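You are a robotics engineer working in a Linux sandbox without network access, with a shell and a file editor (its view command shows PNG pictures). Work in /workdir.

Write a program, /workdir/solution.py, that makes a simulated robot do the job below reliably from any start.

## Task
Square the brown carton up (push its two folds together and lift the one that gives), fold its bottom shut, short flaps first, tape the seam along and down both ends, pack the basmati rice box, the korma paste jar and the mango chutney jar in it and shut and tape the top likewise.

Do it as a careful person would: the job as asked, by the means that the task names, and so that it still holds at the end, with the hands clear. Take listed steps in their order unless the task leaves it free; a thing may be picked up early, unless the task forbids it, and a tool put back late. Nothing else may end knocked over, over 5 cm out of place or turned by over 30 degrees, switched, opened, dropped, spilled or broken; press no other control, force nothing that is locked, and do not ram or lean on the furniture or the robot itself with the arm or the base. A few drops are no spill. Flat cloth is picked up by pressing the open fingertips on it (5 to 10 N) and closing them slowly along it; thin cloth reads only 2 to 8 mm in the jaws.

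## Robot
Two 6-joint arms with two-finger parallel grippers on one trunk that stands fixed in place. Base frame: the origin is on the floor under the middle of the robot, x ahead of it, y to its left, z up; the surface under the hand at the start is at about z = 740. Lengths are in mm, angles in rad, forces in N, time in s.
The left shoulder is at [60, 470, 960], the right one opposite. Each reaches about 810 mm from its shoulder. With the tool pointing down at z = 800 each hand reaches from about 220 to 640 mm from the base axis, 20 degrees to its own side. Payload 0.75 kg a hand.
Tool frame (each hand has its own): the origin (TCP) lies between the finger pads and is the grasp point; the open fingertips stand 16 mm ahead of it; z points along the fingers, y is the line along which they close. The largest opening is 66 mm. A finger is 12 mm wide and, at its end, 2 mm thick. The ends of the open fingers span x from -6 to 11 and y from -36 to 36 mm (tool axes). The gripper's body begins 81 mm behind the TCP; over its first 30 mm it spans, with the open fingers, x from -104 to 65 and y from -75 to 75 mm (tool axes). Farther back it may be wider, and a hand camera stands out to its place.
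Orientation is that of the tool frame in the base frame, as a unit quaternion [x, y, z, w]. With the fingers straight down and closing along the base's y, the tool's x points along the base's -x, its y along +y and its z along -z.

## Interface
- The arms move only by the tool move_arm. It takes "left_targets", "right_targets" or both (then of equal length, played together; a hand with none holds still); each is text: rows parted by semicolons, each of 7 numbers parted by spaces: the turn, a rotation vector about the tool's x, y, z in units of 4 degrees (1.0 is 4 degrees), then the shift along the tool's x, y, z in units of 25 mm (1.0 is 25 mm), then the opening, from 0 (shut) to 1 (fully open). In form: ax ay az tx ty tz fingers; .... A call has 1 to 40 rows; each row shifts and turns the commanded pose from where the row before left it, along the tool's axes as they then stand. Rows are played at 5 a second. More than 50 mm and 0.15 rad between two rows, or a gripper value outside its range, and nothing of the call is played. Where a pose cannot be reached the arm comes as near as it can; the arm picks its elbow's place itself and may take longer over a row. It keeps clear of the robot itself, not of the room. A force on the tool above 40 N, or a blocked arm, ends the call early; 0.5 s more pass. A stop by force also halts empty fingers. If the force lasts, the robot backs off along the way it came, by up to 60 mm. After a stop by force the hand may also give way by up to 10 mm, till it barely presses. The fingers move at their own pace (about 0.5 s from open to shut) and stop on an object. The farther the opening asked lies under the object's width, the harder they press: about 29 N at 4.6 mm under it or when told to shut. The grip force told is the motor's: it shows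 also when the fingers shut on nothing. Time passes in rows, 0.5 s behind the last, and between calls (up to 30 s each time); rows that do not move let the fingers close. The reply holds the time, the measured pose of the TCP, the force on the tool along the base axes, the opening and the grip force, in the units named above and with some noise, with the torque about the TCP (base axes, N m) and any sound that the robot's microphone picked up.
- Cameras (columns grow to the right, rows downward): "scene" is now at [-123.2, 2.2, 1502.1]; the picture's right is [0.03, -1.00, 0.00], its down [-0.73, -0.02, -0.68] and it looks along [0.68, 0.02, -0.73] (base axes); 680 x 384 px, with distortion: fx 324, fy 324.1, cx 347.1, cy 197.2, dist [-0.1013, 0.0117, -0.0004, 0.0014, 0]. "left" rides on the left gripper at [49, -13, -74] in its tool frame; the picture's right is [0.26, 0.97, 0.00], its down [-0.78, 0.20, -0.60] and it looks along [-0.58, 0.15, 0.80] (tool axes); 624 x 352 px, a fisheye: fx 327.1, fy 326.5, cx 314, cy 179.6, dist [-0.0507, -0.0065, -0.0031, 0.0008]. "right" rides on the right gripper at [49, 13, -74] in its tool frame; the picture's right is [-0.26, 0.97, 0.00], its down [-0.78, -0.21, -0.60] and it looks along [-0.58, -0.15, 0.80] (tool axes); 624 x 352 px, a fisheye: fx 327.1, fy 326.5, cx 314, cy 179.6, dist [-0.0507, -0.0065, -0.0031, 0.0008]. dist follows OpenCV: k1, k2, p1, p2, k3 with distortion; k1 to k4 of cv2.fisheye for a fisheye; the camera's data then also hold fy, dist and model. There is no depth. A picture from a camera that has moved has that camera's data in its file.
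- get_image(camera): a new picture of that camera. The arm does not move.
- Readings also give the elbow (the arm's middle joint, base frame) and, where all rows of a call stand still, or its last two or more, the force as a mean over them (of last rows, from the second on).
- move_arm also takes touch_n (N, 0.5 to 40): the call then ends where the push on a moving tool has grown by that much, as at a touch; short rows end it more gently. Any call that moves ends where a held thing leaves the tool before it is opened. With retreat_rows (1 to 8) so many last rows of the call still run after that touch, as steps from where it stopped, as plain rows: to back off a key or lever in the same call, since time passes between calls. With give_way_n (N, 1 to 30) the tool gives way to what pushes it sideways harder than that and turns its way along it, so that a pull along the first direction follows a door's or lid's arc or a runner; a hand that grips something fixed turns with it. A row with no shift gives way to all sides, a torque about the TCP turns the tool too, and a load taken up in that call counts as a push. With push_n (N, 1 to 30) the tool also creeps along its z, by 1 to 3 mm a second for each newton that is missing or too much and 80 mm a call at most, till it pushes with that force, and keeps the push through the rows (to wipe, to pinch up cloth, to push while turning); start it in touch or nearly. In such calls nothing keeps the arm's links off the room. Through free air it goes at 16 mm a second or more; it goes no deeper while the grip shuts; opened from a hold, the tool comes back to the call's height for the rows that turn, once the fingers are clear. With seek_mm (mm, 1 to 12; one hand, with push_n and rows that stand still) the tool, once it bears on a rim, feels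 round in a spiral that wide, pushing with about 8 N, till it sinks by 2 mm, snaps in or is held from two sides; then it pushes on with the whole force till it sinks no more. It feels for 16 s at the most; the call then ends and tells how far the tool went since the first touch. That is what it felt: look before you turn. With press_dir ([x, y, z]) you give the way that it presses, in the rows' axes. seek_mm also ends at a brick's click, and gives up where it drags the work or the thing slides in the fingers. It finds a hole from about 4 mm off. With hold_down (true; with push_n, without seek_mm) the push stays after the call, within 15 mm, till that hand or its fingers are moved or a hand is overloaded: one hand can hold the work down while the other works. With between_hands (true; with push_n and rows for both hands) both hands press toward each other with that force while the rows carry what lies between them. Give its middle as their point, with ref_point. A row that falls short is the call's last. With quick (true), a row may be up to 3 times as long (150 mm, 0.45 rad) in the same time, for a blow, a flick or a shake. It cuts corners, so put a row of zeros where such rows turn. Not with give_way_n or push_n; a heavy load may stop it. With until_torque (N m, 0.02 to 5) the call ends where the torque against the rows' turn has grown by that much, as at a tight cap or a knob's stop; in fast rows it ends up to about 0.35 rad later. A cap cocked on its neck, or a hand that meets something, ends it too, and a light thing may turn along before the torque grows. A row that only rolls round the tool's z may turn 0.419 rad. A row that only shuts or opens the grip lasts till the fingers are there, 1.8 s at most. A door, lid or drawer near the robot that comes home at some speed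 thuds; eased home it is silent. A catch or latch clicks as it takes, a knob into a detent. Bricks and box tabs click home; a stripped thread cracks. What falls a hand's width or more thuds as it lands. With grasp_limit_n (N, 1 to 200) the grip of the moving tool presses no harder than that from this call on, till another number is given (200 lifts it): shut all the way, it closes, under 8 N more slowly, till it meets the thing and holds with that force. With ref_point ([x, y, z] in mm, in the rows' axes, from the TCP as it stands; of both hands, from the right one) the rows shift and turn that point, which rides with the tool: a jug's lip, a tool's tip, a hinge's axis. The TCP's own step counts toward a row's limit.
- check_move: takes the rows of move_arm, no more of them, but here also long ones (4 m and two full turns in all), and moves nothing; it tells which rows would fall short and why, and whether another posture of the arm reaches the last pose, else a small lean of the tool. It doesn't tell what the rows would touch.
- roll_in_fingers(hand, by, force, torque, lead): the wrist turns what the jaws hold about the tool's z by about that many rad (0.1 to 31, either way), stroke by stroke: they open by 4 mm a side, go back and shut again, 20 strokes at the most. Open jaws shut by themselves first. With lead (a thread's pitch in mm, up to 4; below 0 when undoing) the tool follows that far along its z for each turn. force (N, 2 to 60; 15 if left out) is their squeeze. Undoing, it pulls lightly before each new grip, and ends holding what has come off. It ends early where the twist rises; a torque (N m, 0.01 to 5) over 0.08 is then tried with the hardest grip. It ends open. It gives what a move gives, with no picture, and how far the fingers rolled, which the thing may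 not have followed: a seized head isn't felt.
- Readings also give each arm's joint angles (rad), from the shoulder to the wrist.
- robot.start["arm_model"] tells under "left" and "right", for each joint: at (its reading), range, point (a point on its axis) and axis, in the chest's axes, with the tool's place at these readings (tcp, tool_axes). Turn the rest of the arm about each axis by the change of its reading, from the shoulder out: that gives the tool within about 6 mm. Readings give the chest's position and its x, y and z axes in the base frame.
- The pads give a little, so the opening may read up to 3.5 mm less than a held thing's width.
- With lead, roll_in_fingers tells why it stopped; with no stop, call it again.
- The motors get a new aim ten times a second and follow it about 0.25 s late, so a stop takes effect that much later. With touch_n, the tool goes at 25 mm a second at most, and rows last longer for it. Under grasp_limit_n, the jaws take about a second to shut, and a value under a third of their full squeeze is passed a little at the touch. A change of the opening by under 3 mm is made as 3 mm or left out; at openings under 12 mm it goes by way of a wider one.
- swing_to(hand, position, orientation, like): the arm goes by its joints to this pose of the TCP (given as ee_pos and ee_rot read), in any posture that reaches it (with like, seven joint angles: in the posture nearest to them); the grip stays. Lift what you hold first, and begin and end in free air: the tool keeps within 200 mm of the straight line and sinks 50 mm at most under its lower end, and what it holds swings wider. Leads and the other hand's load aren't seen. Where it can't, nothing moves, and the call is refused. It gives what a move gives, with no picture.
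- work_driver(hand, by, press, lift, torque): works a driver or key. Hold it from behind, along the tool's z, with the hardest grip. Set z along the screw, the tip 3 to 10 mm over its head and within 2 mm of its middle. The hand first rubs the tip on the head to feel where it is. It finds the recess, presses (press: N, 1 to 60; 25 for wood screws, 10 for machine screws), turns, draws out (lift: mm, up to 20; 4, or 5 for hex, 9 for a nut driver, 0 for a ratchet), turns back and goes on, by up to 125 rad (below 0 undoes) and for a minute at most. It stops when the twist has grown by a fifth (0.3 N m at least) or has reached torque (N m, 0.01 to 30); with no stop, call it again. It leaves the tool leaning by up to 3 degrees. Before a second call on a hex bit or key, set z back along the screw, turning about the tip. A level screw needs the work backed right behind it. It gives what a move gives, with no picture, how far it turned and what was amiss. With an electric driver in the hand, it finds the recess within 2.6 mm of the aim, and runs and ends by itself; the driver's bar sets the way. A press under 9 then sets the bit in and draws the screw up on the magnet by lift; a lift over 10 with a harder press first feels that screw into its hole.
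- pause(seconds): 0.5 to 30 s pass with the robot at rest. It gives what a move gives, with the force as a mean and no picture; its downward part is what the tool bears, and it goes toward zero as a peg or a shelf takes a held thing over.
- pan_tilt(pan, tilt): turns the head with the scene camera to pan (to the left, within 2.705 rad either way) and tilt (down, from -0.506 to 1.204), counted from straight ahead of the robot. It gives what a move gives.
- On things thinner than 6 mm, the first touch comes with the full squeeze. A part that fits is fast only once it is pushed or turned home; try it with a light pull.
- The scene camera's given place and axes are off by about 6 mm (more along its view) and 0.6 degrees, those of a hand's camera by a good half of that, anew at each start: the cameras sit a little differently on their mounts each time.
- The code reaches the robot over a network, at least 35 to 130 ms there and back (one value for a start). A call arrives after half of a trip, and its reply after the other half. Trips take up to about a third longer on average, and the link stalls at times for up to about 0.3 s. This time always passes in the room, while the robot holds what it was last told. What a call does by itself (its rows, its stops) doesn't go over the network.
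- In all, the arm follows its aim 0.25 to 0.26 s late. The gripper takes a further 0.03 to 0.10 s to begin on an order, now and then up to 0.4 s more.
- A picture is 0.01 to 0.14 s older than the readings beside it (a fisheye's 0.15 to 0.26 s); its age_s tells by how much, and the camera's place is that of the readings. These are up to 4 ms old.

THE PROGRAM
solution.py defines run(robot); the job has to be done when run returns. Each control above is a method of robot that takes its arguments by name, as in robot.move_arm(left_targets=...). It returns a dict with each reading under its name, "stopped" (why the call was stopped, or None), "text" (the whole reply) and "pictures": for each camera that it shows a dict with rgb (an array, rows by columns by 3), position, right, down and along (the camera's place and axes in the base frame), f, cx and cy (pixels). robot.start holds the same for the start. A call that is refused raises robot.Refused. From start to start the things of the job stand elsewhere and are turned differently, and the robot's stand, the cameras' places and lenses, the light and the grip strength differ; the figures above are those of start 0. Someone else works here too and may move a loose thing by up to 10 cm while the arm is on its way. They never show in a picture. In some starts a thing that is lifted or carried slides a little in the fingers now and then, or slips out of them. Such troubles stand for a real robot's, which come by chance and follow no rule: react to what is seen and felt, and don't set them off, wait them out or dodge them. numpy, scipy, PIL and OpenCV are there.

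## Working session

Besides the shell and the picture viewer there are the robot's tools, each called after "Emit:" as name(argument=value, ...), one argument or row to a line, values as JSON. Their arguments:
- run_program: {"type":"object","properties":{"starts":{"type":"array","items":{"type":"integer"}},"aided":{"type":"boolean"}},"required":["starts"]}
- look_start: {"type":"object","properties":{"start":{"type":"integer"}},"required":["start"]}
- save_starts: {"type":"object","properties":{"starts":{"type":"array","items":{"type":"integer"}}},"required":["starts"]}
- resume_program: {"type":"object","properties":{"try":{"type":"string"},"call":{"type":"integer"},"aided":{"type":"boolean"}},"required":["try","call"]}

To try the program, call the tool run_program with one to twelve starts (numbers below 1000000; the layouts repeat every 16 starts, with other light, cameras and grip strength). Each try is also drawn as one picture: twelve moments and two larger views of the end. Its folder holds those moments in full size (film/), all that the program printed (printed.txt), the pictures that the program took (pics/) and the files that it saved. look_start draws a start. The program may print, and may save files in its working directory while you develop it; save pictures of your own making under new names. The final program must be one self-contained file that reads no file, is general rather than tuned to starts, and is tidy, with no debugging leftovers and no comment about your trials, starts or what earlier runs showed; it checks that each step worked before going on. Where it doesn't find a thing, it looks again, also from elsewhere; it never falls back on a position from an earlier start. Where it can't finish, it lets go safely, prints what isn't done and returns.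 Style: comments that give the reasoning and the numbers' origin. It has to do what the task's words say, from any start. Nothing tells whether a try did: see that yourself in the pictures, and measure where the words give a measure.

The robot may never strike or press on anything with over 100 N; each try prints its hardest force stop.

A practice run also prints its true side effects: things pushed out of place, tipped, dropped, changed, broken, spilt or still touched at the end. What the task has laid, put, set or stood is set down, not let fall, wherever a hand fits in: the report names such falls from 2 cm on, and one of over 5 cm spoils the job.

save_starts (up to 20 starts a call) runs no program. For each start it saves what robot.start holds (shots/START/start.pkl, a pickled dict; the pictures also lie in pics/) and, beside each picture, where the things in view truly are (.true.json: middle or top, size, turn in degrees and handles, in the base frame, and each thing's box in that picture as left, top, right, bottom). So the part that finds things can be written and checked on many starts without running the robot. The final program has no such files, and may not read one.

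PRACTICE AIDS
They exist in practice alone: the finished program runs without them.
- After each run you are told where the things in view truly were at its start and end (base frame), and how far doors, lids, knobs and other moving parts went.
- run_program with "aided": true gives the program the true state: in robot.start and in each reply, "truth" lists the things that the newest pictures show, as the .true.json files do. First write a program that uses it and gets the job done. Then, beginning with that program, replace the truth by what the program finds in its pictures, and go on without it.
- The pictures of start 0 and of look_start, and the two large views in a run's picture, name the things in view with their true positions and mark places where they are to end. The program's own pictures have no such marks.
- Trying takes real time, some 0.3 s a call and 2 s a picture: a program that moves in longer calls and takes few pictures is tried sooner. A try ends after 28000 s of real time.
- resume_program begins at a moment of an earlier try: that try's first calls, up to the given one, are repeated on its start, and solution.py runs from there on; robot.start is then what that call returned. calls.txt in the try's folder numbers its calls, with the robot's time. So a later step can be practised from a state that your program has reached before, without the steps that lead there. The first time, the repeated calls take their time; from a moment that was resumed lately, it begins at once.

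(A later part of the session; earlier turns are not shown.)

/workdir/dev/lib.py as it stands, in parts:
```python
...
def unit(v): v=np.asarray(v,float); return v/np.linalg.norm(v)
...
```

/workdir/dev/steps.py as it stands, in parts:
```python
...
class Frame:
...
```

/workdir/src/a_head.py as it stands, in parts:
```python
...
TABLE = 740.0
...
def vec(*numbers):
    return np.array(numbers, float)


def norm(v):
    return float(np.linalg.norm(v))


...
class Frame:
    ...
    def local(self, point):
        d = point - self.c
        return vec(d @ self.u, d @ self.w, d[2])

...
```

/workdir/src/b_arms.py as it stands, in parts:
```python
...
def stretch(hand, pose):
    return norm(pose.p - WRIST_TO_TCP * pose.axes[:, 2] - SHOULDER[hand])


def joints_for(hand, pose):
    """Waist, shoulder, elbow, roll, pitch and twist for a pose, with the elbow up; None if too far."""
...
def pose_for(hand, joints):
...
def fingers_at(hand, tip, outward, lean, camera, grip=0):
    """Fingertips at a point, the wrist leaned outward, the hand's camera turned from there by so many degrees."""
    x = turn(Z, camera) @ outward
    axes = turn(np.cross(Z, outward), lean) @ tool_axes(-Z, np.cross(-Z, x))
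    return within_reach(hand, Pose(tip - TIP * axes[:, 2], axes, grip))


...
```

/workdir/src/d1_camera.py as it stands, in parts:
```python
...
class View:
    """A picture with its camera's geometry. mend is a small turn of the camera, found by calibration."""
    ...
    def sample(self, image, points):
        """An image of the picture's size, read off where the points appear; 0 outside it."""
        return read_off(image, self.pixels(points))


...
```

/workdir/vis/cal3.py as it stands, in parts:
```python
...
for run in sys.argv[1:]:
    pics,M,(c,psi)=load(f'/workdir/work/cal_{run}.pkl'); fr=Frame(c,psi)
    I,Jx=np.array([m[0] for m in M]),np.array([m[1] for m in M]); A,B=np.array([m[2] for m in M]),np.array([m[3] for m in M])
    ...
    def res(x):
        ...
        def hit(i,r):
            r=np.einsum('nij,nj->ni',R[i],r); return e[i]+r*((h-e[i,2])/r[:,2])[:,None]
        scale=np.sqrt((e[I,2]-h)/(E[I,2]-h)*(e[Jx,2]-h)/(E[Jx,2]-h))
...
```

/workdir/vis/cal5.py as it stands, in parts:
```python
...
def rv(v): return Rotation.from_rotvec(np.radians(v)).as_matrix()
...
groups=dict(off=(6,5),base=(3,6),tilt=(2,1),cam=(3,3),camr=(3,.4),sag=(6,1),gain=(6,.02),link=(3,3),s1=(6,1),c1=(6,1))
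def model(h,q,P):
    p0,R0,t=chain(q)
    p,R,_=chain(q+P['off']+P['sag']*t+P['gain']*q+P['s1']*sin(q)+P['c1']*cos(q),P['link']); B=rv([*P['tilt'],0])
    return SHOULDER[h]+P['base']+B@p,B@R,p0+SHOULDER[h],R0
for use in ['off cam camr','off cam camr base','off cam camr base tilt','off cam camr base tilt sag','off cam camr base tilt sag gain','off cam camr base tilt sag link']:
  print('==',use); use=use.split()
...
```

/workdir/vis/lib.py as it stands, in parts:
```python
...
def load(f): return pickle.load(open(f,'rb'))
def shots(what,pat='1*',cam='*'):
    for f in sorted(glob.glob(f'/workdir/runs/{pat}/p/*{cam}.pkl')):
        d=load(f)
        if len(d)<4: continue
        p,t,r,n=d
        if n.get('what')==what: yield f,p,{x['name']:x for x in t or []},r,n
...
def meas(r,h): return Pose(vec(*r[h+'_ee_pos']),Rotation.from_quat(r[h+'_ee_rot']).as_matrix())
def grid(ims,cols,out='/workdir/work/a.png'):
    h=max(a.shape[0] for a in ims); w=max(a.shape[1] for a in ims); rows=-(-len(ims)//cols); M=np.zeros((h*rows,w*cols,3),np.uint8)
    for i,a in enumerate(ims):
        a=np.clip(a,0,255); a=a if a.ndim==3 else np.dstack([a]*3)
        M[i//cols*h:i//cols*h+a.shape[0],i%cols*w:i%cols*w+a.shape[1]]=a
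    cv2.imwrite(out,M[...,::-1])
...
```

```bash
cd /workdir && cat > vis/cal6.py <<'E'
exec(open('/workdir/vis/cal5.py').read().split('for use in')[0])
ims=[]
for run in sys.argv[1:]:
  pics,M,(c,psi)=load(f'/workdir/work/cal_{run}.pkl'); fr=Frame(c,psi)
  I,Jx=np.array([m[0] for m in M]),np.array([m[1] for m in M]); A,B=np.array([m[2] for m in M]),np.array([m[3] for m in M])
  E=np.array([p[1] for p in pics]); ra,rb=A-E[I],B-E[Jx]
  loc=np.array([fr.local(p) for p in (A+B)/2]); du=np.maximum(loc[:,0]-113,-263-loc[:,0]); dw=abs(loc[:,1])-127; d=np.maximum(du,dw)
  keep=d>25; I,Jx,ra,rb,A=I[keep],Jx[keep],ra[keep],rb[keep],A[keep]
  sig=np.hypot(np.linalg.norm(ra,axis=1)**2/abs(ra[:,2]),np.linalg.norm(rb,axis=1)**2/abs(rb[:,2]))/325*0.5
  Q=[None]+[joints_for(h,meas(r,h)) for h,e,a,r in pics[1:]]
  for use in ['off cam camr','off cam camr sag','off cam camr base','off cam camr base sag']:
    use=use.split(); N=sum(groups[k][0] for k in use)
    def unpack(v):
        P={k:np.zeros(n) for k,(n,s) in groups.items()}; i=0
        for k in use: n,s=groups[k]; P[k]=v[i:i+n]*s; i+=n
        return P
    def res(v):
        Ps={'left':unpack(v[6:6+N]),'right':unpack(v[6+N:])}; e=[E[0]+v[:3]*5]; R=[rv(v[3:6]*.5)]
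        for (h,eye,_,_),q in zip(pics[1:],Q[1:]):
            P=Ps[h]; p,R1,p0,R0=model(h,q,P); e.append(p+R1@(R0.T@(eye-p0)+P['cam'])); R.append(R1@rv(P['camr'])@R0.T)
        e,R=np.array(e),np.array(R)
        def hit(i,r):
            r=np.einsum('nij,nj->ni',R[i],r); return e[i]+r*((740-e[i,2])/r[:,2])[:,None]
        return np.r_[((hit(I,ra)-hit(Jx,rb))[:,:2]/sig[:,None]).ravel(),v*2]
    x=np.zeros(6+2*N); m=len(I)
    for it in range(10):
        r=res(x); Jm=np.column_stack([(res(x+1e-3*dx)-r)/1e-3 for dx in np.eye(len(x))])
        for _ in range(3):
            e2=(r[:2*m].reshape(-1,2)**2).sum(1); w=np.ones(len(r)); w[:2*m]=np.repeat(1/(1+e2/max(2,np.median(e2)))**2,2)
            dx=-np.linalg.solve(Jm.T@(Jm*w[:,None]),Jm.T@(w*r)); x+=dx; r=r+Jm@dx
    with np.printoptions(precision=2): print(run[-2:],use[3:],np.sqrt(np.percentile(e2,[50,70,90])),'scene',(x[:3]*5).round(1),(x[3:6]*.5).round(2))
    for k in (0,1): print('     ',*[f'{n}{p.round(1)}' if n!='sag' else f'sag{(p*100).round()}' for n,p in unpack(x[6+k*N:6+(k+1)*N]).items() if n in use])
  f0,p0,T0,_,_=next(shots('empty',run)); v=View(p0); gx,gy=np.mgrid[270:760:1.5,-700:640:1.5]
  o=np.uint8(v.sample(v.rgb,np.dstack([gx,gy,np.full(gx.shape,TABLE)]))).copy()
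  for a,e in zip(A,e2): cv2.circle(o,(int((a[1]+700)/1.5),int((a[0]-270)/1.5)),1,(0,255,0) if e<9 else (0,0,255),-1)
  ims.append(o)
grid(ims,1)
E
time python3 vis/cal6.py 128_start53 128_start54 128_start47
```

```text
53 [] [ 1.2   1.93 11.51] scene [ 5.4 -5.8 -2.3] [-0.55 -0.08  0.94]
      off[ 1.7 -0.4  0.5 -1.5  0.9  0.1] cam[-2.8  3.4  6.3] camr[ 0.2  0.1 -0. ]
      off[ 2.3  0.2 -0.2 -4.  -2.8 -1.6] cam[1.  0.7 2.8] camr[-0.1  0.3 -0. ]
53 ['sag'] [ 1.17  1.89 11.44] scene [ 5.4 -6.8 -2.4] [-0.51 -0.1   1.  ]
      off[ 1.7 -0.3  0.7 -1.5  0.8  0.1] cam[-2.7  3.3  5.4] camr[ 0.2  0.1 -0. ] sag[  0.   2.  -6. -22. -13.   0.]
      off[ 2.4  0.4 -0.2 -4.  -2.7 -1.6] cam[1.2 0.8 2.7] camr[-0.1  0.3 -0. ] sag[ 0. -1. -4. -0.  2.  0.]
53 ['base'] [ 1.17  1.91 11.53] scene [ 3.7 -4.5 -1.9] [-0.38 -0.01  0.43]
      off[ 1.   0.   0.4 -1.5  0.8  0.1] base[2.7 3.3 2. ] cam[-2.9  3.4  6.4] camr[ 0.2  0.2 -0. ]
      off[ 1.7  0.2 -0.3 -4.  -2.8 -1.6] base[-7.9  3.2 -0.2] cam[1.  0.7 2.8] camr[-0.1  0.3 -0. ]
53 ['base', 'sag'] [ 1.16  1.89 11.56] scene [ 3.5 -4.4 -2. ] [-0.38 -0.04  0.44]
      off[ 1.  -0.3  0.7 -1.5  0.8  0.1] base[ 2.9  3.3 -0.5] cam[-2.7  3.2  5.2] camr[ 0.1  0.1 -0. ] sag[  0.   2.  -8. -27. -16.   0.]
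      off[ 1.8  0.4 -0.2 -4.  -2.7 -1.6] base[-7.9  3.1  0.3] cam[1.2 0.8 2.8] camr[-0.1  0.3  0. ] sag[ 0. -2. -4.  1.  5.  0.]
54 [] [0.86 1.35 4.52] scene [ 2.1 -5.6 -0. ] [-0.11  0.21 -0.53]
      off[ 1.3  0.2 -0.5 -3.  -0.2 -1.2] cam[ 1.1  0.1 -6.1] camr[-0.  -0.3 -0. ]
      off[ 1.4  0.5 -0.9 -3.5 -1.1  0.8] cam[-0.5  0.9  2.6] camr[-0.1  0.2 -0. ]
54 ['sag'] [0.84 1.33 4.52] scene [ 2.1 -5.9 -0.1] [-0.09  0.21 -0.5 ]
      off[ 1.3  0.1 -0.4 -3.  -0.2 -1.2] cam[ 1.1  0.1 -6. ] camr[-0.  -0.3 -0. ] sag[ 0.  0. -2.  8.  3.  0.]
      off[ 1.4  0.5 -1.1 -3.5 -1.1  0.8] cam[-0.4  1.2  3.2] camr[-0.1  0.1 -0. ] sag[ 0. -1.  5. 14. -1.  0.]
54 ['base'] [0.84 1.33 4.55] scene [ 1.7 -4.4 -1.2] [-0.06  0.19 -0.32]
      off[ 1.6  0.1 -0.5 -3.  -0.2 -1.2] base[-2.5  2.  -0.5] cam[ 1.   0.1 -6.1] camr[-0.  -0.3 -0. ]
      off[ 1.4  0.4 -0.9 -3.5 -1.1  0.7] base[ 0.1  4.3 -1.3] cam[-0.3  0.9  2.4] camr[-0.1  0.1 -0. ]
54 ['base', 'sag'] [0.82 1.31 4.49] scene [ 1.6 -4.9 -2.3] [-0.01  0.2  -0.33]
      off[ 1.5 -0.1 -0.3 -3.  -0.2 -1.2] base[-2.4  1.6 -1.1] cam[ 0.9  0.  -6.2] camr[-0.1 -0.3 -0. ] sag[ 0.  2. -2.  5. -1.  0.]
      off[ 1.4 -0.1 -0.7 -3.5 -1.1  0.8] base[ 0.1  5.5 -2.7] cam[-0.6  1.   2.3] camr[-0.1  0.1 -0. ] sag[  0.   3.   4.   9. -13.   0.]
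47 [] [ 1.53  3.63 32.1 ] scene [ 3.5 -3.   3. ] [ 0.42 -0.01 -0.25]
      off[-1.5  0.4 -0.4  4.2 -1.8  2.1] cam[-1.6  3.6  2.4] camr[ 0.3  0.1 -0. ]
      off[ 0.7  0.2 -0.4 -2.2 -1.3  0.4] cam[-2.9 -1.   2.8] camr[-0.2 -0.2 -0. ]
47 ['sag'] [ 1.51  3.55 32.11] scene [ 3.4 -2.8  2.8] [ 0.42 -0.03 -0.26]
      off[-1.5  0.5 -0.7  4.2 -1.7  2.2] cam[-1.5  3.5  3. ] camr[ 0.3  0.1 -0. ] sag[ 0. -2.  6.  9. -1.  0.]
      off[ 0.7  0.1 -0.5 -2.2 -1.3  0.4] cam[-2.9 -1.   3.1] camr[-0.2 -0.2  0. ] sag[ 0. -0.  3.  8. -1.  0.]
47 ['base'] [ 1.47  3.64 32.11] scene [ 2.2 -1.4  2.7] [ 0.39 -0.01 -0.15]
      off[-1.4  0.2 -0.4  4.2 -1.7  2.2] base[-2.5  1.1 -1.9] cam[-1.6  3.4  2.5] camr[ 0.3  0.1 -0. ]
      off[ 0.9  0.1 -0.5 -2.2 -1.3  0.5] base[-0.6  1.  -1. ] cam[-2.8 -1.   2.5] camr[-0.2 -0.2  0. ]
47 ['base', 'sag'] [ 1.48  3.66 32.16] scene [ 2.  -1.7  2.5] [ 0.41 -0.02 -0.17]
      off[-1.4  0.2 -0.5  4.2 -1.7  2.2] base[-2.5  1.2 -2.1] cam[-1.5  3.4  2.2] camr[ 0.3  0.1 -0. ] sag[  0.  -1.   2.  -5. -11.   0.]
      off[ 0.9 -0.2 -0.3 -2.2 -1.2  0.5] base[-0.4  1.2 -2.7] cam[-3.  -1.1  1.8] camr[-0.2 -0.2  0. ] sag[  0.   2.   0.  -4. -15.   0.]
real	2m1.023s
user	2m13.192s
sys	0m0.192s
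```

View /workdir/work/a.png

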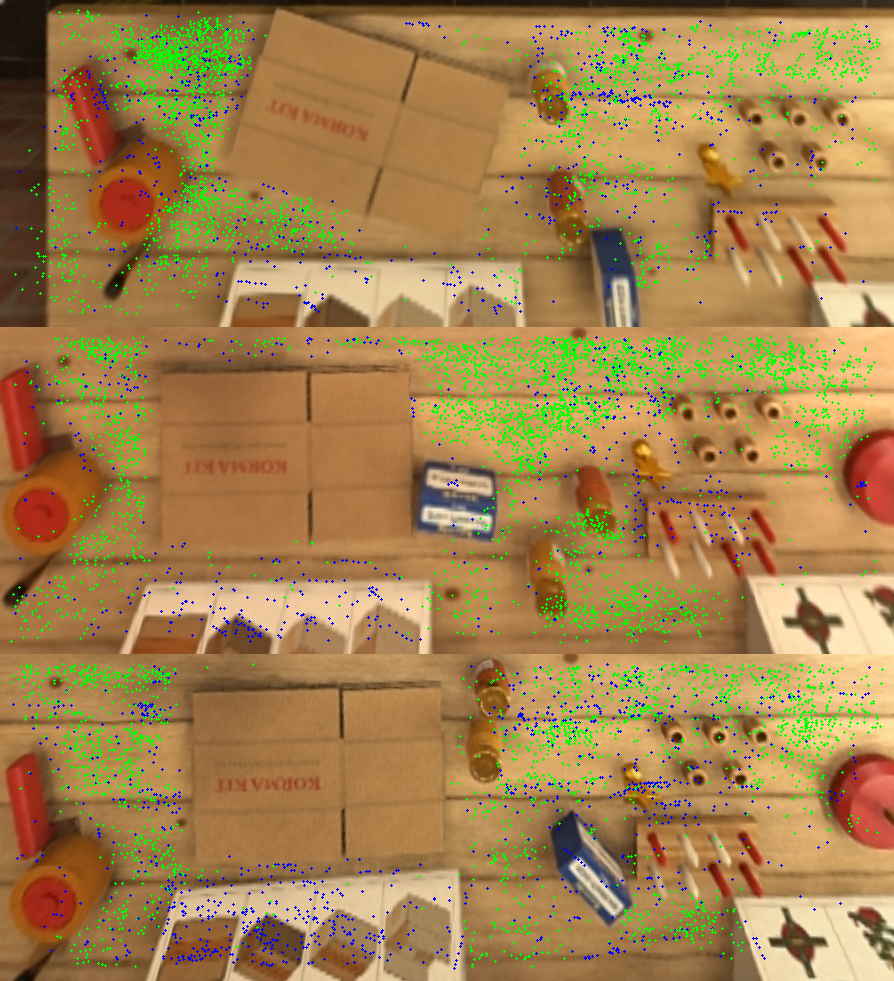

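```bash
cd /workdir && cp -r src bak/src128 && cat > vis/cal7.py <<'E'
exec(open('/workdir/vis/lib.py').read())
rng=np.random.default_rng(int(sys.argv[1])); N=int(sys.argv[2])
def rv(v): return Rotation.from_rotvec(np.radians(v)).as_matrix()
CAM=vec(49,-13,-74); CA=np.column_stack([unit([.26,.97,0]),unit([-.78,.2,-.6]),unit([-.58,.15,.8])])
SD=vec(1.5,1,1,3,2,2,3,3,4,.35,.35,.35)
def cam(q,v):
    v=v*SD; P=pose_for('left',q+v[:6]); return P.p+P.axes@(CAM+v[6:9]),P.axes@rv(v[9:])@CA
G=np.array([(x,y,740) for x in range(290,650,40) for y in range(-600,601,40)],float)
def px(q,v,G):
    e,A=cam(q,v); d=(G-e)@A; r=np.hypot(d[:,0],d[:,1]); return 327*d[:,:2]*(np.arctan2(r,d[:,2])/r)[:,None]
C=[]
while len(C)<1200:
    q=5*np.round(vec(rng.uniform(-65,5),rng.uniform(-25,55),rng.uniform(30,140),rng.uniform(-70,70),rng.uniform(25,110),rng.uniform(-150,150))/5)
    P=pose_for('left',q); e,A=cam(q,np.zeros(12)); wr=P.p-200*P.axes[:,2]
    if not(925<P.p[2]<1030 and 270<P.p[0]<520 and -60<P.p[1]<430 and P.axes[2,2]<-.64 and stretch('left',P)<560 and e[2]>950 and wr[1]>P.p[1]-60): continue
    u=px(q,np.zeros(12),G); ok=(abs(u[:,0])<300)&(u[:,1]>-170)&(u[:,1]<90)&(np.linalg.norm(G-e,axis=1)<1.7*(e[2]-740))
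    if ok.sum()<45: continue
    Jm=np.column_stack([(px(q,d*1e-3,G[ok])-u[ok]).ravel()*1e3 for d in np.eye(12)])
    Jb=Jm[:,:6]/SD[:6]*0.08; W=np.linalg.inv(np.eye(len(Jm))*1.0+Jb@Jb.T)
    C.append((q,Jm.T@W@Jm,P))
Wk=[]
for tip,lean,camr in [((300,0,800),20,90),((260,20,920),50,0),((350,-60,950),40,-90),((450,250,800),0,0),((550,100,800),20,90),((420,500,780),40,90),((300,60,760),70,0),((340,-50,1050),45,180)]:
    q=joints_for('left',fingers_at('left',vec(*tip),Y,lean,camr))
    f=lambda v:(lambda P:np.r_[P.p,.6*(P.p+P.axes@vec(130,0,130))])(pose_for('left',q+(v*SD)[:6]))
    Wk.append(np.column_stack([(f(d*1e-3)-f(d*0))*1e3 for d in np.eye(12)]))
Wk=np.vstack(Wk); H=Wk.T@Wk/8
def cost(s):
    y=np.sort([C[i][2].p[1] for i in s]); gap=(y+y[::-1]).min()
    return np.trace(H@np.linalg.inv(np.eye(12)+sum(C[i][1] for i in s)))+max(0,330-gap)*.01+max(0,y[1]-60)*.01
s=list(rng.integers(len(C),size=N))
for it in range(5):
    for k in range(N): s[k]=min(range(len(C)),key=lambda i:cost(s[:k]+[i]+s[k+1:]))
print(np.sqrt(cost(s)))
for i in sorted(s,key=lambda i:-C[i][2].p[1]): print(tuple(int(a) for a in C[i][0]),C[i][2].p.round(),C[i][2].axes[:,2].round(2))
E
python3 vis/cal7.py 1 8; python3 vis/cal7.py 2 8
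```

```text
0.8879914994972627
(0, -10, 135, -65, 30, -115) [430. 380. 960.] [ 0.6 -0.5 -0.7]
(-15, 35, 65, -15, 100, -125) [481. 304. 938.] [-0.4 -0.2 -0.9]
(-55, -20, 140, 55, 45, 135) [324. 294. 972.] [ 0.7 -0.  -0.7]
(-25, 35, 65, -10, 95, -15) [467. 242. 929.] [-0.3 -0.1 -0.9]
(-25, 30, 80, -45, 85, 50) [410. 151. 949.] [-0.4 -0.6 -0.7]
(-50, 20, 95, 45, 30, 55) [473.  88. 957.] [ 0.7 -0.3 -0.7]
(-60, 30, 65, 40, 70, 145) [ 443.   49. 1014.] [ 0.7  0.1 -0.8]
(-40, 30, 70, -50, 75, 50) [ 369.   18. 1007.] [-0.4 -0.7 -0.7]
0.877334953892271
(5, 5, 125, -60, 60, -100) [408. 350. 930.] [ 0.2 -0.7 -0.7]
(-15, 30, 70, -15, 90, -135) [495. 300. 948.] [-0.2 -0.2 -0.9]
(-60, -10, 130, 55, 60, 110) [335. 278. 980.] [ 0.7  0.2 -0.7]
(-15, 15, 105, -55, 60, 25) [441. 221. 948.] [-0.  -0.7 -0.7]
(-30, 30, 60, -15, 110, -25) [ 411.  211. 1009.] [-0.4 -0.  -0.9]
(-50, 30, 75, 40, 45, 25) [515.  69. 971.] [ 0.7 -0.1 -0.7]
(-40, 20, 100, -60, 40, 25) [386.  51. 939.] [ 0.  -0.8 -0.7]
(-60, 35, 65, 25, 75, 125) [399.  46. 938.] [ 0.4  0.1 -0.9]
```

```bash
cd /workdir && cat dev/over.py && sed -n 1,330p src/e_job.py
```

```text
# ---------------- development overlay ----------------
import os, pickle, sys, traceback, time
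np.set_printoptions(precision=1, suppress=True, linewidth=220)
TRUTH = {}; FRESH = set(); N = [0]
def _short(n): return n.replace('brown carton ', '')
_call = Arms.call
def call(self, control, **k):
    N[0] += 1
    try: r = _call(self, control, **k)
    except Setback:
        N[0] -= 1; raise
    if control in ('get_image', 'move_arm') and r.get('truth'): FRESH.clear()
    for t in r.get('truth', []):
        TRUTH[_short(t['name'])] = t
        if control in ('get_image', 'move_arm'): FRESH.add(_short(t['name']))
    for l in r['text'].split('\n'):
        if not l.startswith(('time', 'left_', 'right_', 'chest', 'head pan', 'taken', 'stops so far', 'left joints allow', 'right joints allow', 'heard: rip')) or 'snap' in l or 'thud' in l: print(f'    >>[{N[0]}]', l[:250])
    if control == 'get_image':
        c = k['camera']; os.makedirs('p', exist_ok=True); p = r['pictures'][c]
        pickle.dump((p, r.get('truth'), {a: v for a, v in self.reply.items() if a not in ('pictures', 'truth')}, dict(NOTE)), open(f'p/{N[0]:03d}{c[0]}.pkl', 'wb'))
    elif VERBOSE[0] and control in ('move_arm', 'swing_to'):
        hs = [h for h in HANDS if h + '_targets' in k or k.get('hand') == h]
        print(f'  [{N[0]}]', *[f'{h[0]} {self.measured(h).p.round().astype(int)} e{(self.measured(h).p - self.aim[h].p).round().astype(int)} F{self.force(h).round().astype(int)} w{self.width(h)} |' for h in hs], (gun_brief(self, r) if JOB[0].gun_rest else brief()) if control == 'move_arm' else '')
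        if VERBOSE[0] > 1:
            if VERBOSE[0] == 2 and 'tape' in LOUD and not (JOB[0].gun_rest and self.measured('right').p[1] > -300): return r
            NOTE.clear(); NOTE['what'] = 'film'; self.call('get_image', camera='scene')
            if JOB[0].gun_rest: print('        ', gun_brief(self, r))
            for c in ('right', 'left')[:VERBOSE[0] - 2]: self.call('get_image', camera=c)
    return r
Arms.call = call
VERBOSE = [0]; NOTE = {}
WALLS = ('left', 'right', 'front', 'back')
def angles(all=False):
    return ' '.join(''.join(w[0] for w in k.split()) + f"={TRUTH[k]['now']:.0f}" for k in sorted(FRESH) if 'now' in TRUTH[k] and 1.5 < abs(TRUTH[k]['now']) and (k == "left wall" or not 88 < TRUTH[k]["now"] < 92) and k not in ('back wall', 'right wall'))
def gun_brief(a, r):
    j = JOB[0]; f = j.carton.frame; top = vec(0, 0, HINGE.get(j.carton.stance, 0) + 2); m = a.measured('right')
    return f'est {(j.roller_at(f) - top).round().astype(int)}' + (f' true {(f.local(true_roller(TRUTH, m.axes)) - top).round().astype(int)}' if 'red tape gun' in FRESH else '') + ' RIP' * r['text'].replace('grip', '').count('rip')
def brief():
    try: c = true_carton(TRUTH, FRESH, JOB[0].carton)
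    except Exception: c = None
    return (f"({c.frame.c[0]:.0f},{c.frame.c[1]:.0f}) {wrap(c.frame.psi):.0f} t{NOTE['tilt']:.0f} " if c else '') + angles()
def true_carton(T, fresh, guess=None):
    sh = next((f(T[k]['now']) for k, f in (('left wall', lambda a: a), ('right wall', lambda a: a), ('back wall', lambda a: 180 - a)) if k in fresh and 'now' in T[k]), T['left wall']['now'] if 'left wall' in T else guess.shear if guess else 90)
    d = vec(-sin(sh), -cos(sh), 0)
    mid = {'front': -76.75 * d, 'back': 76.75 * d, 'left': 111.75 * Y, 'right': -111.75 * Y}
    if sh < 60:
        o = -75 * d; n = vec(-cos(sh), sin(sh), 0); e = 3.5 * X
        mid = {'front': o, 'back': -o - e, 'left': 110 * Y - e, 'right': -110 * Y}
    A, B = [], []
    for s in WALLS:
        k = 'brown carton' if s == 'front' else s + ' wall'
        if k in fresh: A.append(mid[s]); B.append(T[k]['centre'])
        for end, z in (('bottom', -1), ('top', 1)):
            k = f'{s} {end} flap'
            if k in fresh: A.append(mid[s] + z * Z * (51 if s in ('front', 'back') else 47)); B.append(T[k]['pivot'])
    if 'brown carton' in fresh and 'inside' in fresh:
        C = vec(*T['brown carton']['centre']); y = heading(T['brown carton']['yaw']); y = y * np.sign(y @ (guess.frame.u if guess else Y))
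        A += [mid['front'] + vec(-76.5, 0, -45), mid['front'] + 100 * Y]; B += [T['inside']['top'], C + 100 * y]
    if len(A) < 3: return None
    A, B = np.array(A), np.array(B, float); R = Rotation.align_vectors(B - B.mean(0), A - A.mean(0))[0].as_matrix(); c = B.mean(0) - R @ A.mean(0)
    st = max(((LYING, -R[2, 0]), (ON_SIDE, R[2, 0]), (UPRIGHT, R[2, 2]), (BOTTOM_UP, -R[2, 2]), ('end', abs(R[2, 1]))), key=lambda x: x[1])
    if st[0] == LYING: c = c + R @ mid['front']
    flaps = tuple(T[k]['now'] if k in T else (guess.flaps[i] if guess else 0) for i, k in enumerate(f'{s} {e} flap' for e in ('bottom', 'top') for s in WALLS))
    out = Carton(st[0], Frame(c, bearing(R[:, 1]) - 90), sh, flaps); NOTE['tilt'] = np.degrees(np.arccos(min(1, st[1]))); NOTE['z'] = c[2]
    return out
def tell(c): return f'{c.stance} {c.frame.c[:2]} psi {wrap(c.frame.psi):.1f} sh {c.shear:.0f} flaps {np.round(c.flaps).astype(int)}'
TNAME = {RICE: 'basmati rice box', KORMA: 'korma paste jar', MANGO: 'mango chutney jar'}
def true_gun(T):
    g = T['red tape gun']; return Frame(g['centre'], g['yaw'])
def true_roller(T, axes):
    g = T['red tape gun']; C = vec(*g['centre']); e = unit(C - g['handles'][0]); up = -(axes @ turn(Y, -GUN_LEAN))[:, 2]
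    gz = unit(up - e * (e @ up)); gx = turn(gz, -10.36) @ e
    return C + 138 * gx - 55 * np.cross(gz, gx)
def after(cls, name, report, what=None):
    old = getattr(cls, name)
    def new(s, *a, **k):
        NOTE.clear(); NOTE.update(what=what or name, args=plain(a)); t = time.process_time()
        r = old(s, *a, **k)
        try: print(f'   [{N[0]}] {name} {time.process_time() - t:.1f}s:', report(r, *a, **k))
        except Exception as x: print(f'   [{N[0]}] {name}: (no report: {x!r})')
        return r
    new.__name__ = name; setattr(cls, name, new)
def plain(o):
    if type(o).__name__ in ('Pose', 'Carton', 'Good'): return {'_t': type(o).__name__, 'a': plain(tuple(o))}
    if isinstance(o, Frame): return {'_t': 'Frame', 'a': (o.c, o.psi)}
    if type(o) in (list, tuple): return type(o)(map(plain, o))
    if type(o) is dict: return {k: plain(v) for k, v in o.items()}
    return o
def r_carton(c, guess, *a):
    t = true_carton(TRUTH, FRESH, guess) if TRUTH else None
    if t is None: return tell(c)
    pickle.dump((t.stance, t.frame.c, t.frame.psi, t.shear, t.flaps, NOTE['tilt'], NOTE['z']), open(f'p/{N[0]:03d}.true', 'wb'))
    d = t.frame.local(c.frame.c)[:2]; dpsi = wrap(c.frame.psi - t.frame.psi); bad = norm(d) > 12 or abs(dpsi) > 4 or abs(c.shear - t.shear) > 8 or c.stance != t.stance
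    return f"{tell(c)} | err {d} {dpsi:.1f} true {t.stance if t.stance != c.stance else ''} sh {t.shear:.0f} {np.round(t.flaps).astype(int)} tilt {NOTE['tilt']:.0f}" + (' EYE-OFF' if bad else '')
def r_good(n, g):
    t = TRUTH.get(TNAME[n]); return f'{n[0]} {g.p} {g.yaw:.0f}' + (f" err {(g.p - t['centre'])[:2]} {wrap(g.yaw - t['yaw'], 180) if n == RICE else 0:.0f} z {t['centre'][2]:.0f} tilt {t.get('tilt')}" if t else '')
def r_gun(g, *a):
    t = true_gun(TRUTH) if 'red tape gun' in TRUTH else None
    return f'{g.c[:2]} {g.psi:.0f}' + (f' err {(g.c - t.c)[:2]} {wrap(g.psi - t.psi):.0f}' if t else '')
def r_roller(r, guess, *a):
    m = JOB[0].arms.measured('right'); G = turn(Y, GUN_LEAN); f = JOB[0].carton.frame
    return f'{G @ r} guess {G @ guess} at {f.local(m.p + m.axes @ r)}' + (f' true {f.local(true_roller(TRUTH, m.axes))}' if 'red tape gun' in FRESH else '')
after(Eyes, 'calibrate', lambda r: np.degrees(Rotation.from_matrix(JOB[0].eyes.mend).as_rotvec()).round(2).tolist(), 'calib')
after(Eyes, 'carton', r_carton); after(Eyes, 'carton_by_hands', r_carton); after(Eyes, 'carton_under_hand', lambda r, h, c: c.frame.local(r.c)[:2])
after(Eyes, 'goods', lambda r, names: ' | '.join(r_good(n, g) for n, g in r.items()))
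after(Eyes, 'good_under_hand', lambda r, n, g: r_good(n, r), 'good'); after(Eyes, 'room', lambda *a: '')
after(Eyes, 'gun', r_gun); after(Eyes, 'gun_under_hand', r_gun, 'gun hover'); after(Eyes, 'roller', r_roller); after(Eyes, 'tape_on', lambda r, c: r)
_find = Eyes.find
def find(s, what, hand, detect, least, view=None):
    def told(v):
        r = detect(v); print(f'      {what} score {r[0]:.2f}' + (' LOW' if r[0] < least else '')); return r
    return _find(s, what, hand, told, least, view)
Eyes.find = find
import warnings; warnings.simplefilter("ignore")
JOB = []
def save(job):
    os.makedirs('state', exist_ok=True); a = job.arms
    pickle.dump(plain(dict(job={k: v for k, v in vars(job).items() if k not in ('arms', 'eyes')}, aim=a.aim, mend=job.eyes.mend, i=STEP[0], T=TRUTH,
                           reply={k: v for k, v in a.reply.items() if k != 'pictures'})), open(f'state/{N[0]}.pkl', 'wb')); STEP[1] = N[0]
STEP = [0, 0]
class Enough(Exception): pass
_to_do, _count, _back = Job.to_do, Job.count, Job.stand_back
def to_do(s): save(s); print(f'-- @{N[0]}'); return _to_do(s)
def count(s, name):
    if name != 'setback':
        STEP[0] += 1
        if name == STOP or STEP[0] > LAST: raise Enough
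        VERBOSE[0] = LOUD.get(name, 1); print(f'== {STEP[0]} {name} @{STEP[1]} t={s.arms.reply["time"]:.0f} real {time.time() - T0:.0f}')
    elif s.tries[name] >= PATIENCE: raise GiveUp('patience')
    return _count(s, name)
def where(): return ' < '.join(f'{f.name}:{f.lineno}' for f in traceback.extract_tb(sys.exc_info()[2])[::-1] if f.name not in ('new', 'call', 'go_on', 'work', 'run', 'find'))
def stand_back(s):
    print(f'!! [{N[0]}] {sys.exc_info()[1]} :: {where()}')
    NOTE.clear(); NOTE['what'] = 'film'; s.arms.call('get_image', camera='scene'); _back(s)
Job.to_do, Job.count, Job.stand_back = to_do, count, stand_back
def revive(o):
    if isinstance(o, dict): return globals()[o['_t']](*map(revive, o['a'])) if '_t' in o else {k: revive(v) for k, v in o.items()}
    if type(o) in (list, tuple): return type(o)(map(revive, o))
    return o
def run(robot):
    old = sys.stdout; sys.stdout = open('log.txt', 'w', buffering=1)
    job = Job(robot); JOB.append(job)
    try:
        if RESUME:
            st, n = min(((revive(pickle.load(open(f'/workdir/runs/{r}/state/{c}.pkl', 'rb'))), c) for r, c in RESUME), key=lambda x: abs(x[0]['reply']['time'] - robot.start.get('time', 0)))
            vars(job).update(st['job']); job.arms.aim = st['aim']; job.eyes.mend = st['mend']; STEP[0] = st['i']; TRUTH.update(st['T']); N[0] = n; job.arms.reply = st['reply']
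            job.tries = Counter(job.tries); job.tries['setback'] = 0; job.go_on(lost=True)
        else: job.work()
        print('== done @', N[0], f'real {time.time() - T0:.0f}')
    except Enough: print('== enough @', N[0])
    except Exception as x:
        print(f'!! END [{N[0]}] {x!r} :: {where()}')
        try: NOTE['what'] = 'film'; job.arms.call('get_image', camera='scene')
        except Exception: pass
    sys.stdout = old
T0 = time.time()

# ------------------------------------------------------------------------------------------------
# The job
# ------------------------------------------------------------------------------------------------

# Where the carton is worked on. Only near this place and turn do both hands reach all its flaps
# and the tape gun both its end walls.
WORK = Frame((342, -52), 58)
LYING_AT = Frame((415, -85), 0)
STANDING_AT = Frame((352, -50), 0)
# What the carton and the left fingers sweep: while it lies, and while it is turned over.
SWEPT = ([LYING_AT.at(u, w, 0) for u in (-300, 135) for w in (-127, 127)] + [LYING_AT.at(240, 0, 0)]
         + [WORK.at(u, w, 0) for u in (-120, 120) for w in (-90, 170)])

MOST_TRIES = 8


def both(make):
    return {hand: make(hand, SIDE[hand]) for hand in HANDS}


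def on_flap(hand, frame, outward, half, hinge, angle, radius, lean, camera, gap=6, aside=0):
    """Fingertips gap mm outside a flap that stands at an angle, radius mm from its hinge."""
    tip = (frame.c + outward * (half - radius * sin(angle) + gap * cos(angle))
           + Z * (hinge + radius * cos(angle) + gap * sin(angle)) + aside)
    return fingers_at(hand, tip, outward, lean, camera)


def on_short_flap(hand, frame, stance, angle, radius, lean, push=0, camera=-135, **more):
    """Only turned by 45 degrees does the gripper fit between the long flaps."""
    outward = SIDE[hand] * frame.u
    pose = on_flap(hand, frame, outward, HALF_LONG, HINGE[stance] - SHORT_DROP, angle, radius, lean, camera, **more)
    return pose.shifted(overreach(hand, pose.p, -push * outward))


def on_long_flap(hand, frame, stance, angle, radius=60, gap=6, up=0):
    s = SIDE[hand]
    tip = frame.at(s * 18, s * (HALF_SHORT - radius * sin(angle) + gap * cos(angle)),
                   HINGE[stance] + radius * cos(angle) + gap * sin(angle) + up)
    return fingers_at(hand, tip, s * unit(WORK.u + 0.8 * WORK.w), 30, 180)


def pinching(frame, point, pitch, swung=0):
    """Jaws that close on a flap whose hinge runs along u, the fingers pitched down from w."""
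    fingers = frame.w * cos(pitch) - Z * sin(pitch)
    return Pose(point, tool_axes(fingers, np.cross(frame.u, fingers)) @ turn(Y, swung))


class Job:
    """Chooses each step from what the eyes see, so a step that has failed comes up again by itself."""

    def __init__(self, robot):
        self.arms = Arms(robot)
        self.eyes = Eyes(self.arms)
        self.carton = self.expected = Carton(LYING, Frame((420, -150), 0), 2, (0,) * 8)
        self.goods, self.packed, self.taped = {}, [], []
        self.lying_at = LYING_AT
        self.good_rest = self.gun_rest = None      # where the thing in a hand goes back to
        self.gun_home, self.gun_moved = None, False
        self.roller = ROLLER
        self.tries = Counter()

    def expect(self, **changes):
        self.expected = self.expected._replace(**changes)

    def look(self, lost=False):
        self.carton = self.expected = self.eyes.carton(self.expected, self.carton, lost)
        return self.carton.frame

    def look_past_hands(self, **changes):
        self.carton = self.expected = self.eyes.carton_by_hands(self.carton._replace(**changes))
        return self.carton.frame

    def confirm(self):
        """Just before the hands touch: nobody has moved the carton since their ways were planned."""
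        if not self.eyes.carton_by_hands(self.carton, 110).frame.near(self.carton.frame, 14, 6):
            raise Setback("the carton has been moved")

    def to_do(self):
        jobs = [("tape the bottom", BOTTOM_UP in self.taped), *((f"pack the {name}", name in self.packed) for name in GOODS),
                ("tape the top", UPRIGHT in self.taped), ("put the tape gun back", not self.gun_moved)]
        return [job for job, done in jobs if not done]

    def next_step(self):
        carton = self.carton
        bottom, top = carton.flaps[:4], carton.flaps[4:]
        if self.gun_moved:
            return self.tidy_gun
        if carton.stance == LYING:
            if carton.shear > 17:
                return self.stand_up
            self.goods = self.eyes.goods(GOODS)
            if any(map(self.in_the_way, GOODS)):
                return self.make_room
            # The right hand needs 395 mm between the front wall's middle and the tape gun.
            self.lying_at = Frame((LYING_AT.c[0], max(LYING_AT.c[1], self.eyes.gun().c[1] + 395)), 0)
            return self.open_up if carton.frame.near(self.lying_at, 22, 7) else self.fetch
        if BOTTOM_UP not in self.taped:
            jammed = max(bottom[2:]) < 25 and self.tries["fold_long_bottom"] >= self.tries["fold_short_bottom"]
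            if min(bottom[:2]) < 55 or jammed:
                return self.fold_short_bottom
            return self.fold_long_bottom if min(bottom[2:]) < 25 else self.taping_step()
        if carton.stance != UPRIGHT:
            return self.tip_over if carton.stance == BOTTOM_UP else self.set_upright
        if not self.packed and max(top) > -14 and self.tries["splay"] < 2:
            return self.splay
        self.goods = self.eyes.goods([name for name in GOODS if name not in self.packed])
        if self.goods:
            return self.make_room if any(map(self.too_far, self.goods)) else self.pack
        return self.fold_top if min(top[2:]) < 22 else self.taping_step()

    def work(self):
        for hand in HANDS:
            self.arms.put_at(hand, HOME[hand])
        self.eyes.calibrate()
        self.go_on(lost=True)

    def go_on(self, lost):
        while self.to_do():
            name = "look"
            try:
                self.look(lost)
                step = self.next_step()
                name, lost = step.__name__, False
                self.count(name)
                step()
            except Setback as setback:
                print(f"{name}: {setback}")
                self.count("setback")
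                self.stand_back()
                lost = True

    def count(self, name):
        self.tries[name] += 1
        if self.tries[name] > MOST_TRIES * (2 if name == "setback" else 1):
            raise GiveUp(f"too many tries at {name.replace('_', ' ')}")

    def stand_back(self):
        """Puts back what the hands carry, lets go of the carton and takes the arms home."""
        arms = self.arms
        with suppress(Setback):
            if self.gun_rest and arms.holds("right"):
                # Drawn straight up, the gun pulls any tape that it has laid across its blade.
                arms.glide({"right": arms.raised("right", TABLE + 400)}, step=12)
                self.put_gun_back()
        with suppress(Setback):
            if self.good_rest and arms.holds("left"):
                self.put(*self.good_rest, TABLE + 280)
        self.good_rest = self.gun_rest = None
        for hand in HANDS:
            with suppress(Setback):
                if arms.holds(hand):
                    arms.let_go({hand: min(1, (arms.width(hand) + 18) / OPENING)})
            with suppress(Setback):
                arms.glide({hand: arms.raised(hand, TABLE + 300)}, step=14)
        for hand in HANDS:
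            with suppress(Setback):
                arms.put_at(hand, HOME[hand])

    # --- goods ---------------------------------------------------------------------------------

    @staticmethod
    def grip_on(name, good):
        p = vec(good.p[0], good.p[1], TABLE + 57)
        if name == RICE:
            pose = either_way("left", Pose(p, tool_axes(-Z, heading(good.yaw + 90))), 0)
        else:
            pose = Pose(p, tool_axes(-Z, np.cross(Z, p - SHOULDER["left"])))
        return pose

    def pick(self, name):
        """Takes a good from above; gives how the hand leans on it and how high above its foot the hand holds it."""
        arms, good = self.arms, self.goods[name]
        plain = self.grip_on(name, good)
        # Leaned about its fingertips, the hand keeps both of them as far from the top's edges as before.
        grip = within_reach("left", plain, pivot=TIP * Z)
        arms.swing({"left": within_reach("left", grip.shifted(190 * Z)).gripping(1)})
        for _ in range(3):
            hover = grip.shifted(Z * (48 + abs(grip.axes[2, 1]) * OPENING / 2))
            arms.glide({"left": hover}, step=20, rest=1)
            arms.settle({"left": hover.p})
            # The hand's camera errs as the hand's readings do, so what it sees is right for the hand.
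            guess, good = good, self.eyes.good_under_hand(name, good)
            plain = plain.turned(Z, good.yaw - guess.yaw if name == RICE else 0).shifted(level(good.p - guess.p))
            grip = within_reach("left", plain.shifted(np.clip(good.p[2], -8, 8) * Z), pivot=TIP * Z)
            if norm(level(good.p - guess.p)) < 20:
                break
        miss = grip.p - arms.measured("left").p
        arms.glide({"left": Pose(arms.aim["left"].p + level(miss), grip.axes)}, step=8)
        for share in (0.7, 0.3):
            arms.shift({"left": share * miss[2] * Z}, step=8, rest=1)
            # In free air the hand hangs below its aim.
            if arms.measured("left").p[2] > arms.aim["left"].p[2] + 6:
                raise Setback(f"a finger stands on the {name}")
        arms.settle({"left": grip.p}, weights=(1, 1, 1))
        arms.grip({"left": 0})
        if not 36 < arms.width("left") < 58:
            raise Setback(f"the {name} is not in the jaws")
        held = arms.measured("left").p
        self.good_rest = Pose(level(held) + TABLE * Z, grip.axes), held[2] - TABLE
        return plain.axes.T @ grip.axes, held[2] - TABLE

    def put(self, foot, height, over, aside=np.zeros(3)):
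        """Carries the good at the height over, lowers it so far aside of its place, slides it there and sets it down."""
        arms = self.arms
        arms.glide({"left": arms.raised("left", over)}, step=15)
        arms.swing({"left": within_reach("left", foot.shifted(aside + Z * (over - foot.p[2])))}, step=25, spin=6)

        def above(step):
            return within_reach("left", foot.shifted(step + height * Z), limit=FULL_STRETCH - 8)

        hover = above(aside + 75 * Z)
        arms.glide({"left": hover}, step=12, rest=1)
        arms.settle({"left": hover.p})
        low = arms.aim["left"].p - hover.p + 30 * Z
        arms.glide({"left": [above(low + aside), above(low)]}, step=8, rest=1)
        arms.set_down({"left": foot.p[2] + height})
        self.good_rest = None
        arms.let_go({"left": (arms.width("left") + 11) / OPENING})
        arms.glide({"left": arms.raised("left", over)}, step=12)

    def off_the_work(self, points):
        """How far each point lies outside what the work sweeps, the flat carton's present place included."""
        corners = SWEPT + [self.carton.frame.at(u, w, 0) for u, w in ((135, -127), (235, 0), (135, 127))
                           if self.carton.stance == LYING]
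        hull = cv2.convexHull(np.float32(corners)[:, :2].copy())
        return np.array([-cv2.pointPolygonTest(hull, (p[0], p[1]), True) for p in points])

    def too_far(self, name):
        """Only with the hand leaned can the arm reach it, and so it couldn't be put into the carton."""
        return stretch("left", self.grip_on(name, self.goods[name])) > STRETCH

    def in_the_way(self, name):
        good = self.goods[name]
        return self.too_far(name) or (self.carton.stance == LYING and
                                      self.off_the_work(discs(name, good.p, good.yaw)).min() < JAR_RADIUS + 22)

    def parking(self, name, room):
        """The roomiest spot near the work, and outside it, where the hand can take the thing from straight above."""
        x, y = np.mgrid[260:620:8, 100:520:8]
        spots = np.stack([x.ravel(), y.ravel(), 0 * x.ravel()], 1).astype(float)
        reach = np.linalg.norm(spots - level(SHOULDER["left"]), axis=1)
        spots = spots[(reach > 235) & (reach < 550)]
        best = None
        for yaw in (90, 135, 0) if name == RICE else (0,):
            outside = np.min([self.off_the_work(disc) for disc in discs(name, spots, yaw)], 0) - JAR_RADIUS
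            free = np.min([room(disc) for disc in discs(name, spots, yaw)], 0) - JAR_RADIUS
            cost = outside + 10 * np.maximum(0, 30 - free) + 1e4 * ((outside < 36) | (free < 10))
            if best is None or cost.min() < best[0]:
                best = cost.min(), Good(spots[cost.argmin()], yaw)
        if best[0] >= 1e4:
            raise Setback(f"there is no room to put the {name} aside")
        return best[1]

    def make_room(self):
        name = min(filter(self.in_the_way, self.goods), key=lambda n: norm(self.goods[n].p - SHOULDER["left"]))
        spot = self.parking(name, self.eyes.room(name, self.goods[name]))
        lean, height = self.pick(name)
        # A leaned grip must keep its lean; turn it so that the wrist stays bent, off its singular straight.
        plain = self.grip_on(name, spot)
        options = [Pose(plain.p, turn(Z, spin) @ plain.axes @ lean)
                   for spin in ((0, 180) if name == RICE else (0, 60, -60, 120, -120))]

        def awkward(pose):
            q = joints_for("left", pose)
            if q is None or (pose.p - 104 * pose.axes[:, 0])[0] < 200:
                return 1e3
            return abs(q[5]) / 10 + max(0, abs(q[5]) - 160) * 10 + max(0, 25 - q[4]) * 2

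        self.put(Pose(spot.p + TABLE * Z, min(options, key=awkward).axes), height, TABLE + 175)
        self.arms.put_at("left", HOME["left"])

    # Each good's place (u, w), and where it is lowered, well clear of the others. The third of the
    # carton at the right end stays empty, for the right flap is creased through it.
    PLACES = {RICE: ((66, 0), (56, 0)), KORMA: ((18, -35), (-18, -20)), MANGO: ((18, 35), (-40, 24))}

    def pack(self):
        name, frame = next(iter(self.goods)), self.carton.frame
        if (abs(frame.local(self.goods[name].p)[:2]) > (HALF_LONG, HALF_SHORT)).any():
            _, height = self.pick(name)
            (u, w), entry = self.PLACES[name]
            # The gripper's long side points to the carton's middle.
            grip = Pose(frame.at(u, w, TABLE + 2 * CARD + height), tool_axes(-Z, frame.u * np.sign(w or 1)))
            foot = (either_way("left", grip, 0) if name == RICE else grip).shifted(-height * Z)
            self.put(foot, height, TABLE + 275, frame.at(*entry, 0) - level(foot.p))
            self.arms.put_at("left", HOME["left"])
        self.packed.append(name)

    # --- squaring up ---------------------------------------------------------------------------

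    @staticmethod
    def at_folds(frame, shear=0, push=0, gap=0, up=0, jaws=13):
        """Fingertips at the lying carton's folds, pushing them together with so many N.

        Each hand stands on the table with one corner of its fingertips, and is leaned so that the
        opposite corner is as high as the crease: 3.5 mm at the left fold, 8.7 mm at the right one.
        The right jaws are turned by 45 degrees, for a tip's edge would wedge itself into the crease.
        The left hand leans farther as the left wall rises toward it.
        """
        corner = (jaws / 2 + 8) * cos(45) * (frame.u * cos(25) + Z * sin(25))
        fold = {"left": frame.at(112 + gap, 0, TABLE + 1 + up),
                "right": frame.at(-110 - 152 * cos(shear) - gap, 0, TABLE + 152 * sin(shear) + up)
                + 2 * corner[2] * Z - corner}
        line = unit(fold["left"] - fold["right"])
        hold = {"left": (frame.u, np.interp(shear, (55, 85), (37, 47)), 90), "right": (-frame.u, 25, -45, jaws / OPENING)}
        share = {"left": -0.65, "right": 1}
        return lambda hand: fingers_at(
            hand, fold[hand] + overreach(hand, fold[hand], share[hand] * push * line), *hold[hand])

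    def land_at_folds(self, frame, hands, **hold):
        """Feels for the table beside the folds; gives what to add to each hand's poses to be level with it."""
        arms = self.arms
        hover, beside = (self.at_folds(frame, gap=15, up=up, **hold) for up in (30, 0))
        arms.come({h: hover(h) for h in hands}, TABLE + 160)
        arms.settle({h: hover(h).p for h in hands})
        self.confirm()
        arms.set_down({h: beside(h).p[2] + 2 for h in hands})
        return {h: Z * (arms.measured(h).p[2] - beside(h).p[2]) for h in hands}

    def through(self, offsets, *ways, **options):
        self.arms.glide({h: [way(h).shifted(offset) for way in ways] for h, offset in offsets.items()}, **options)

    def drag(self, frame, place, spots):
        """Slides the flat carton by fingertips pressed on it, at so many mm along it for each hand."""
        arms = self.arms

        def on_top(frame, up):
            tips = {h: frame.at(u, 0, TABLE + 11 + up) for h, u in spots.items()}
            return {h: fingers_at(h, tip, unit(level(SHOULDER[h] - tip)), 8, -90 * SIDE[h], grip=0.5)
                    for h, tip in tips.items()}
```

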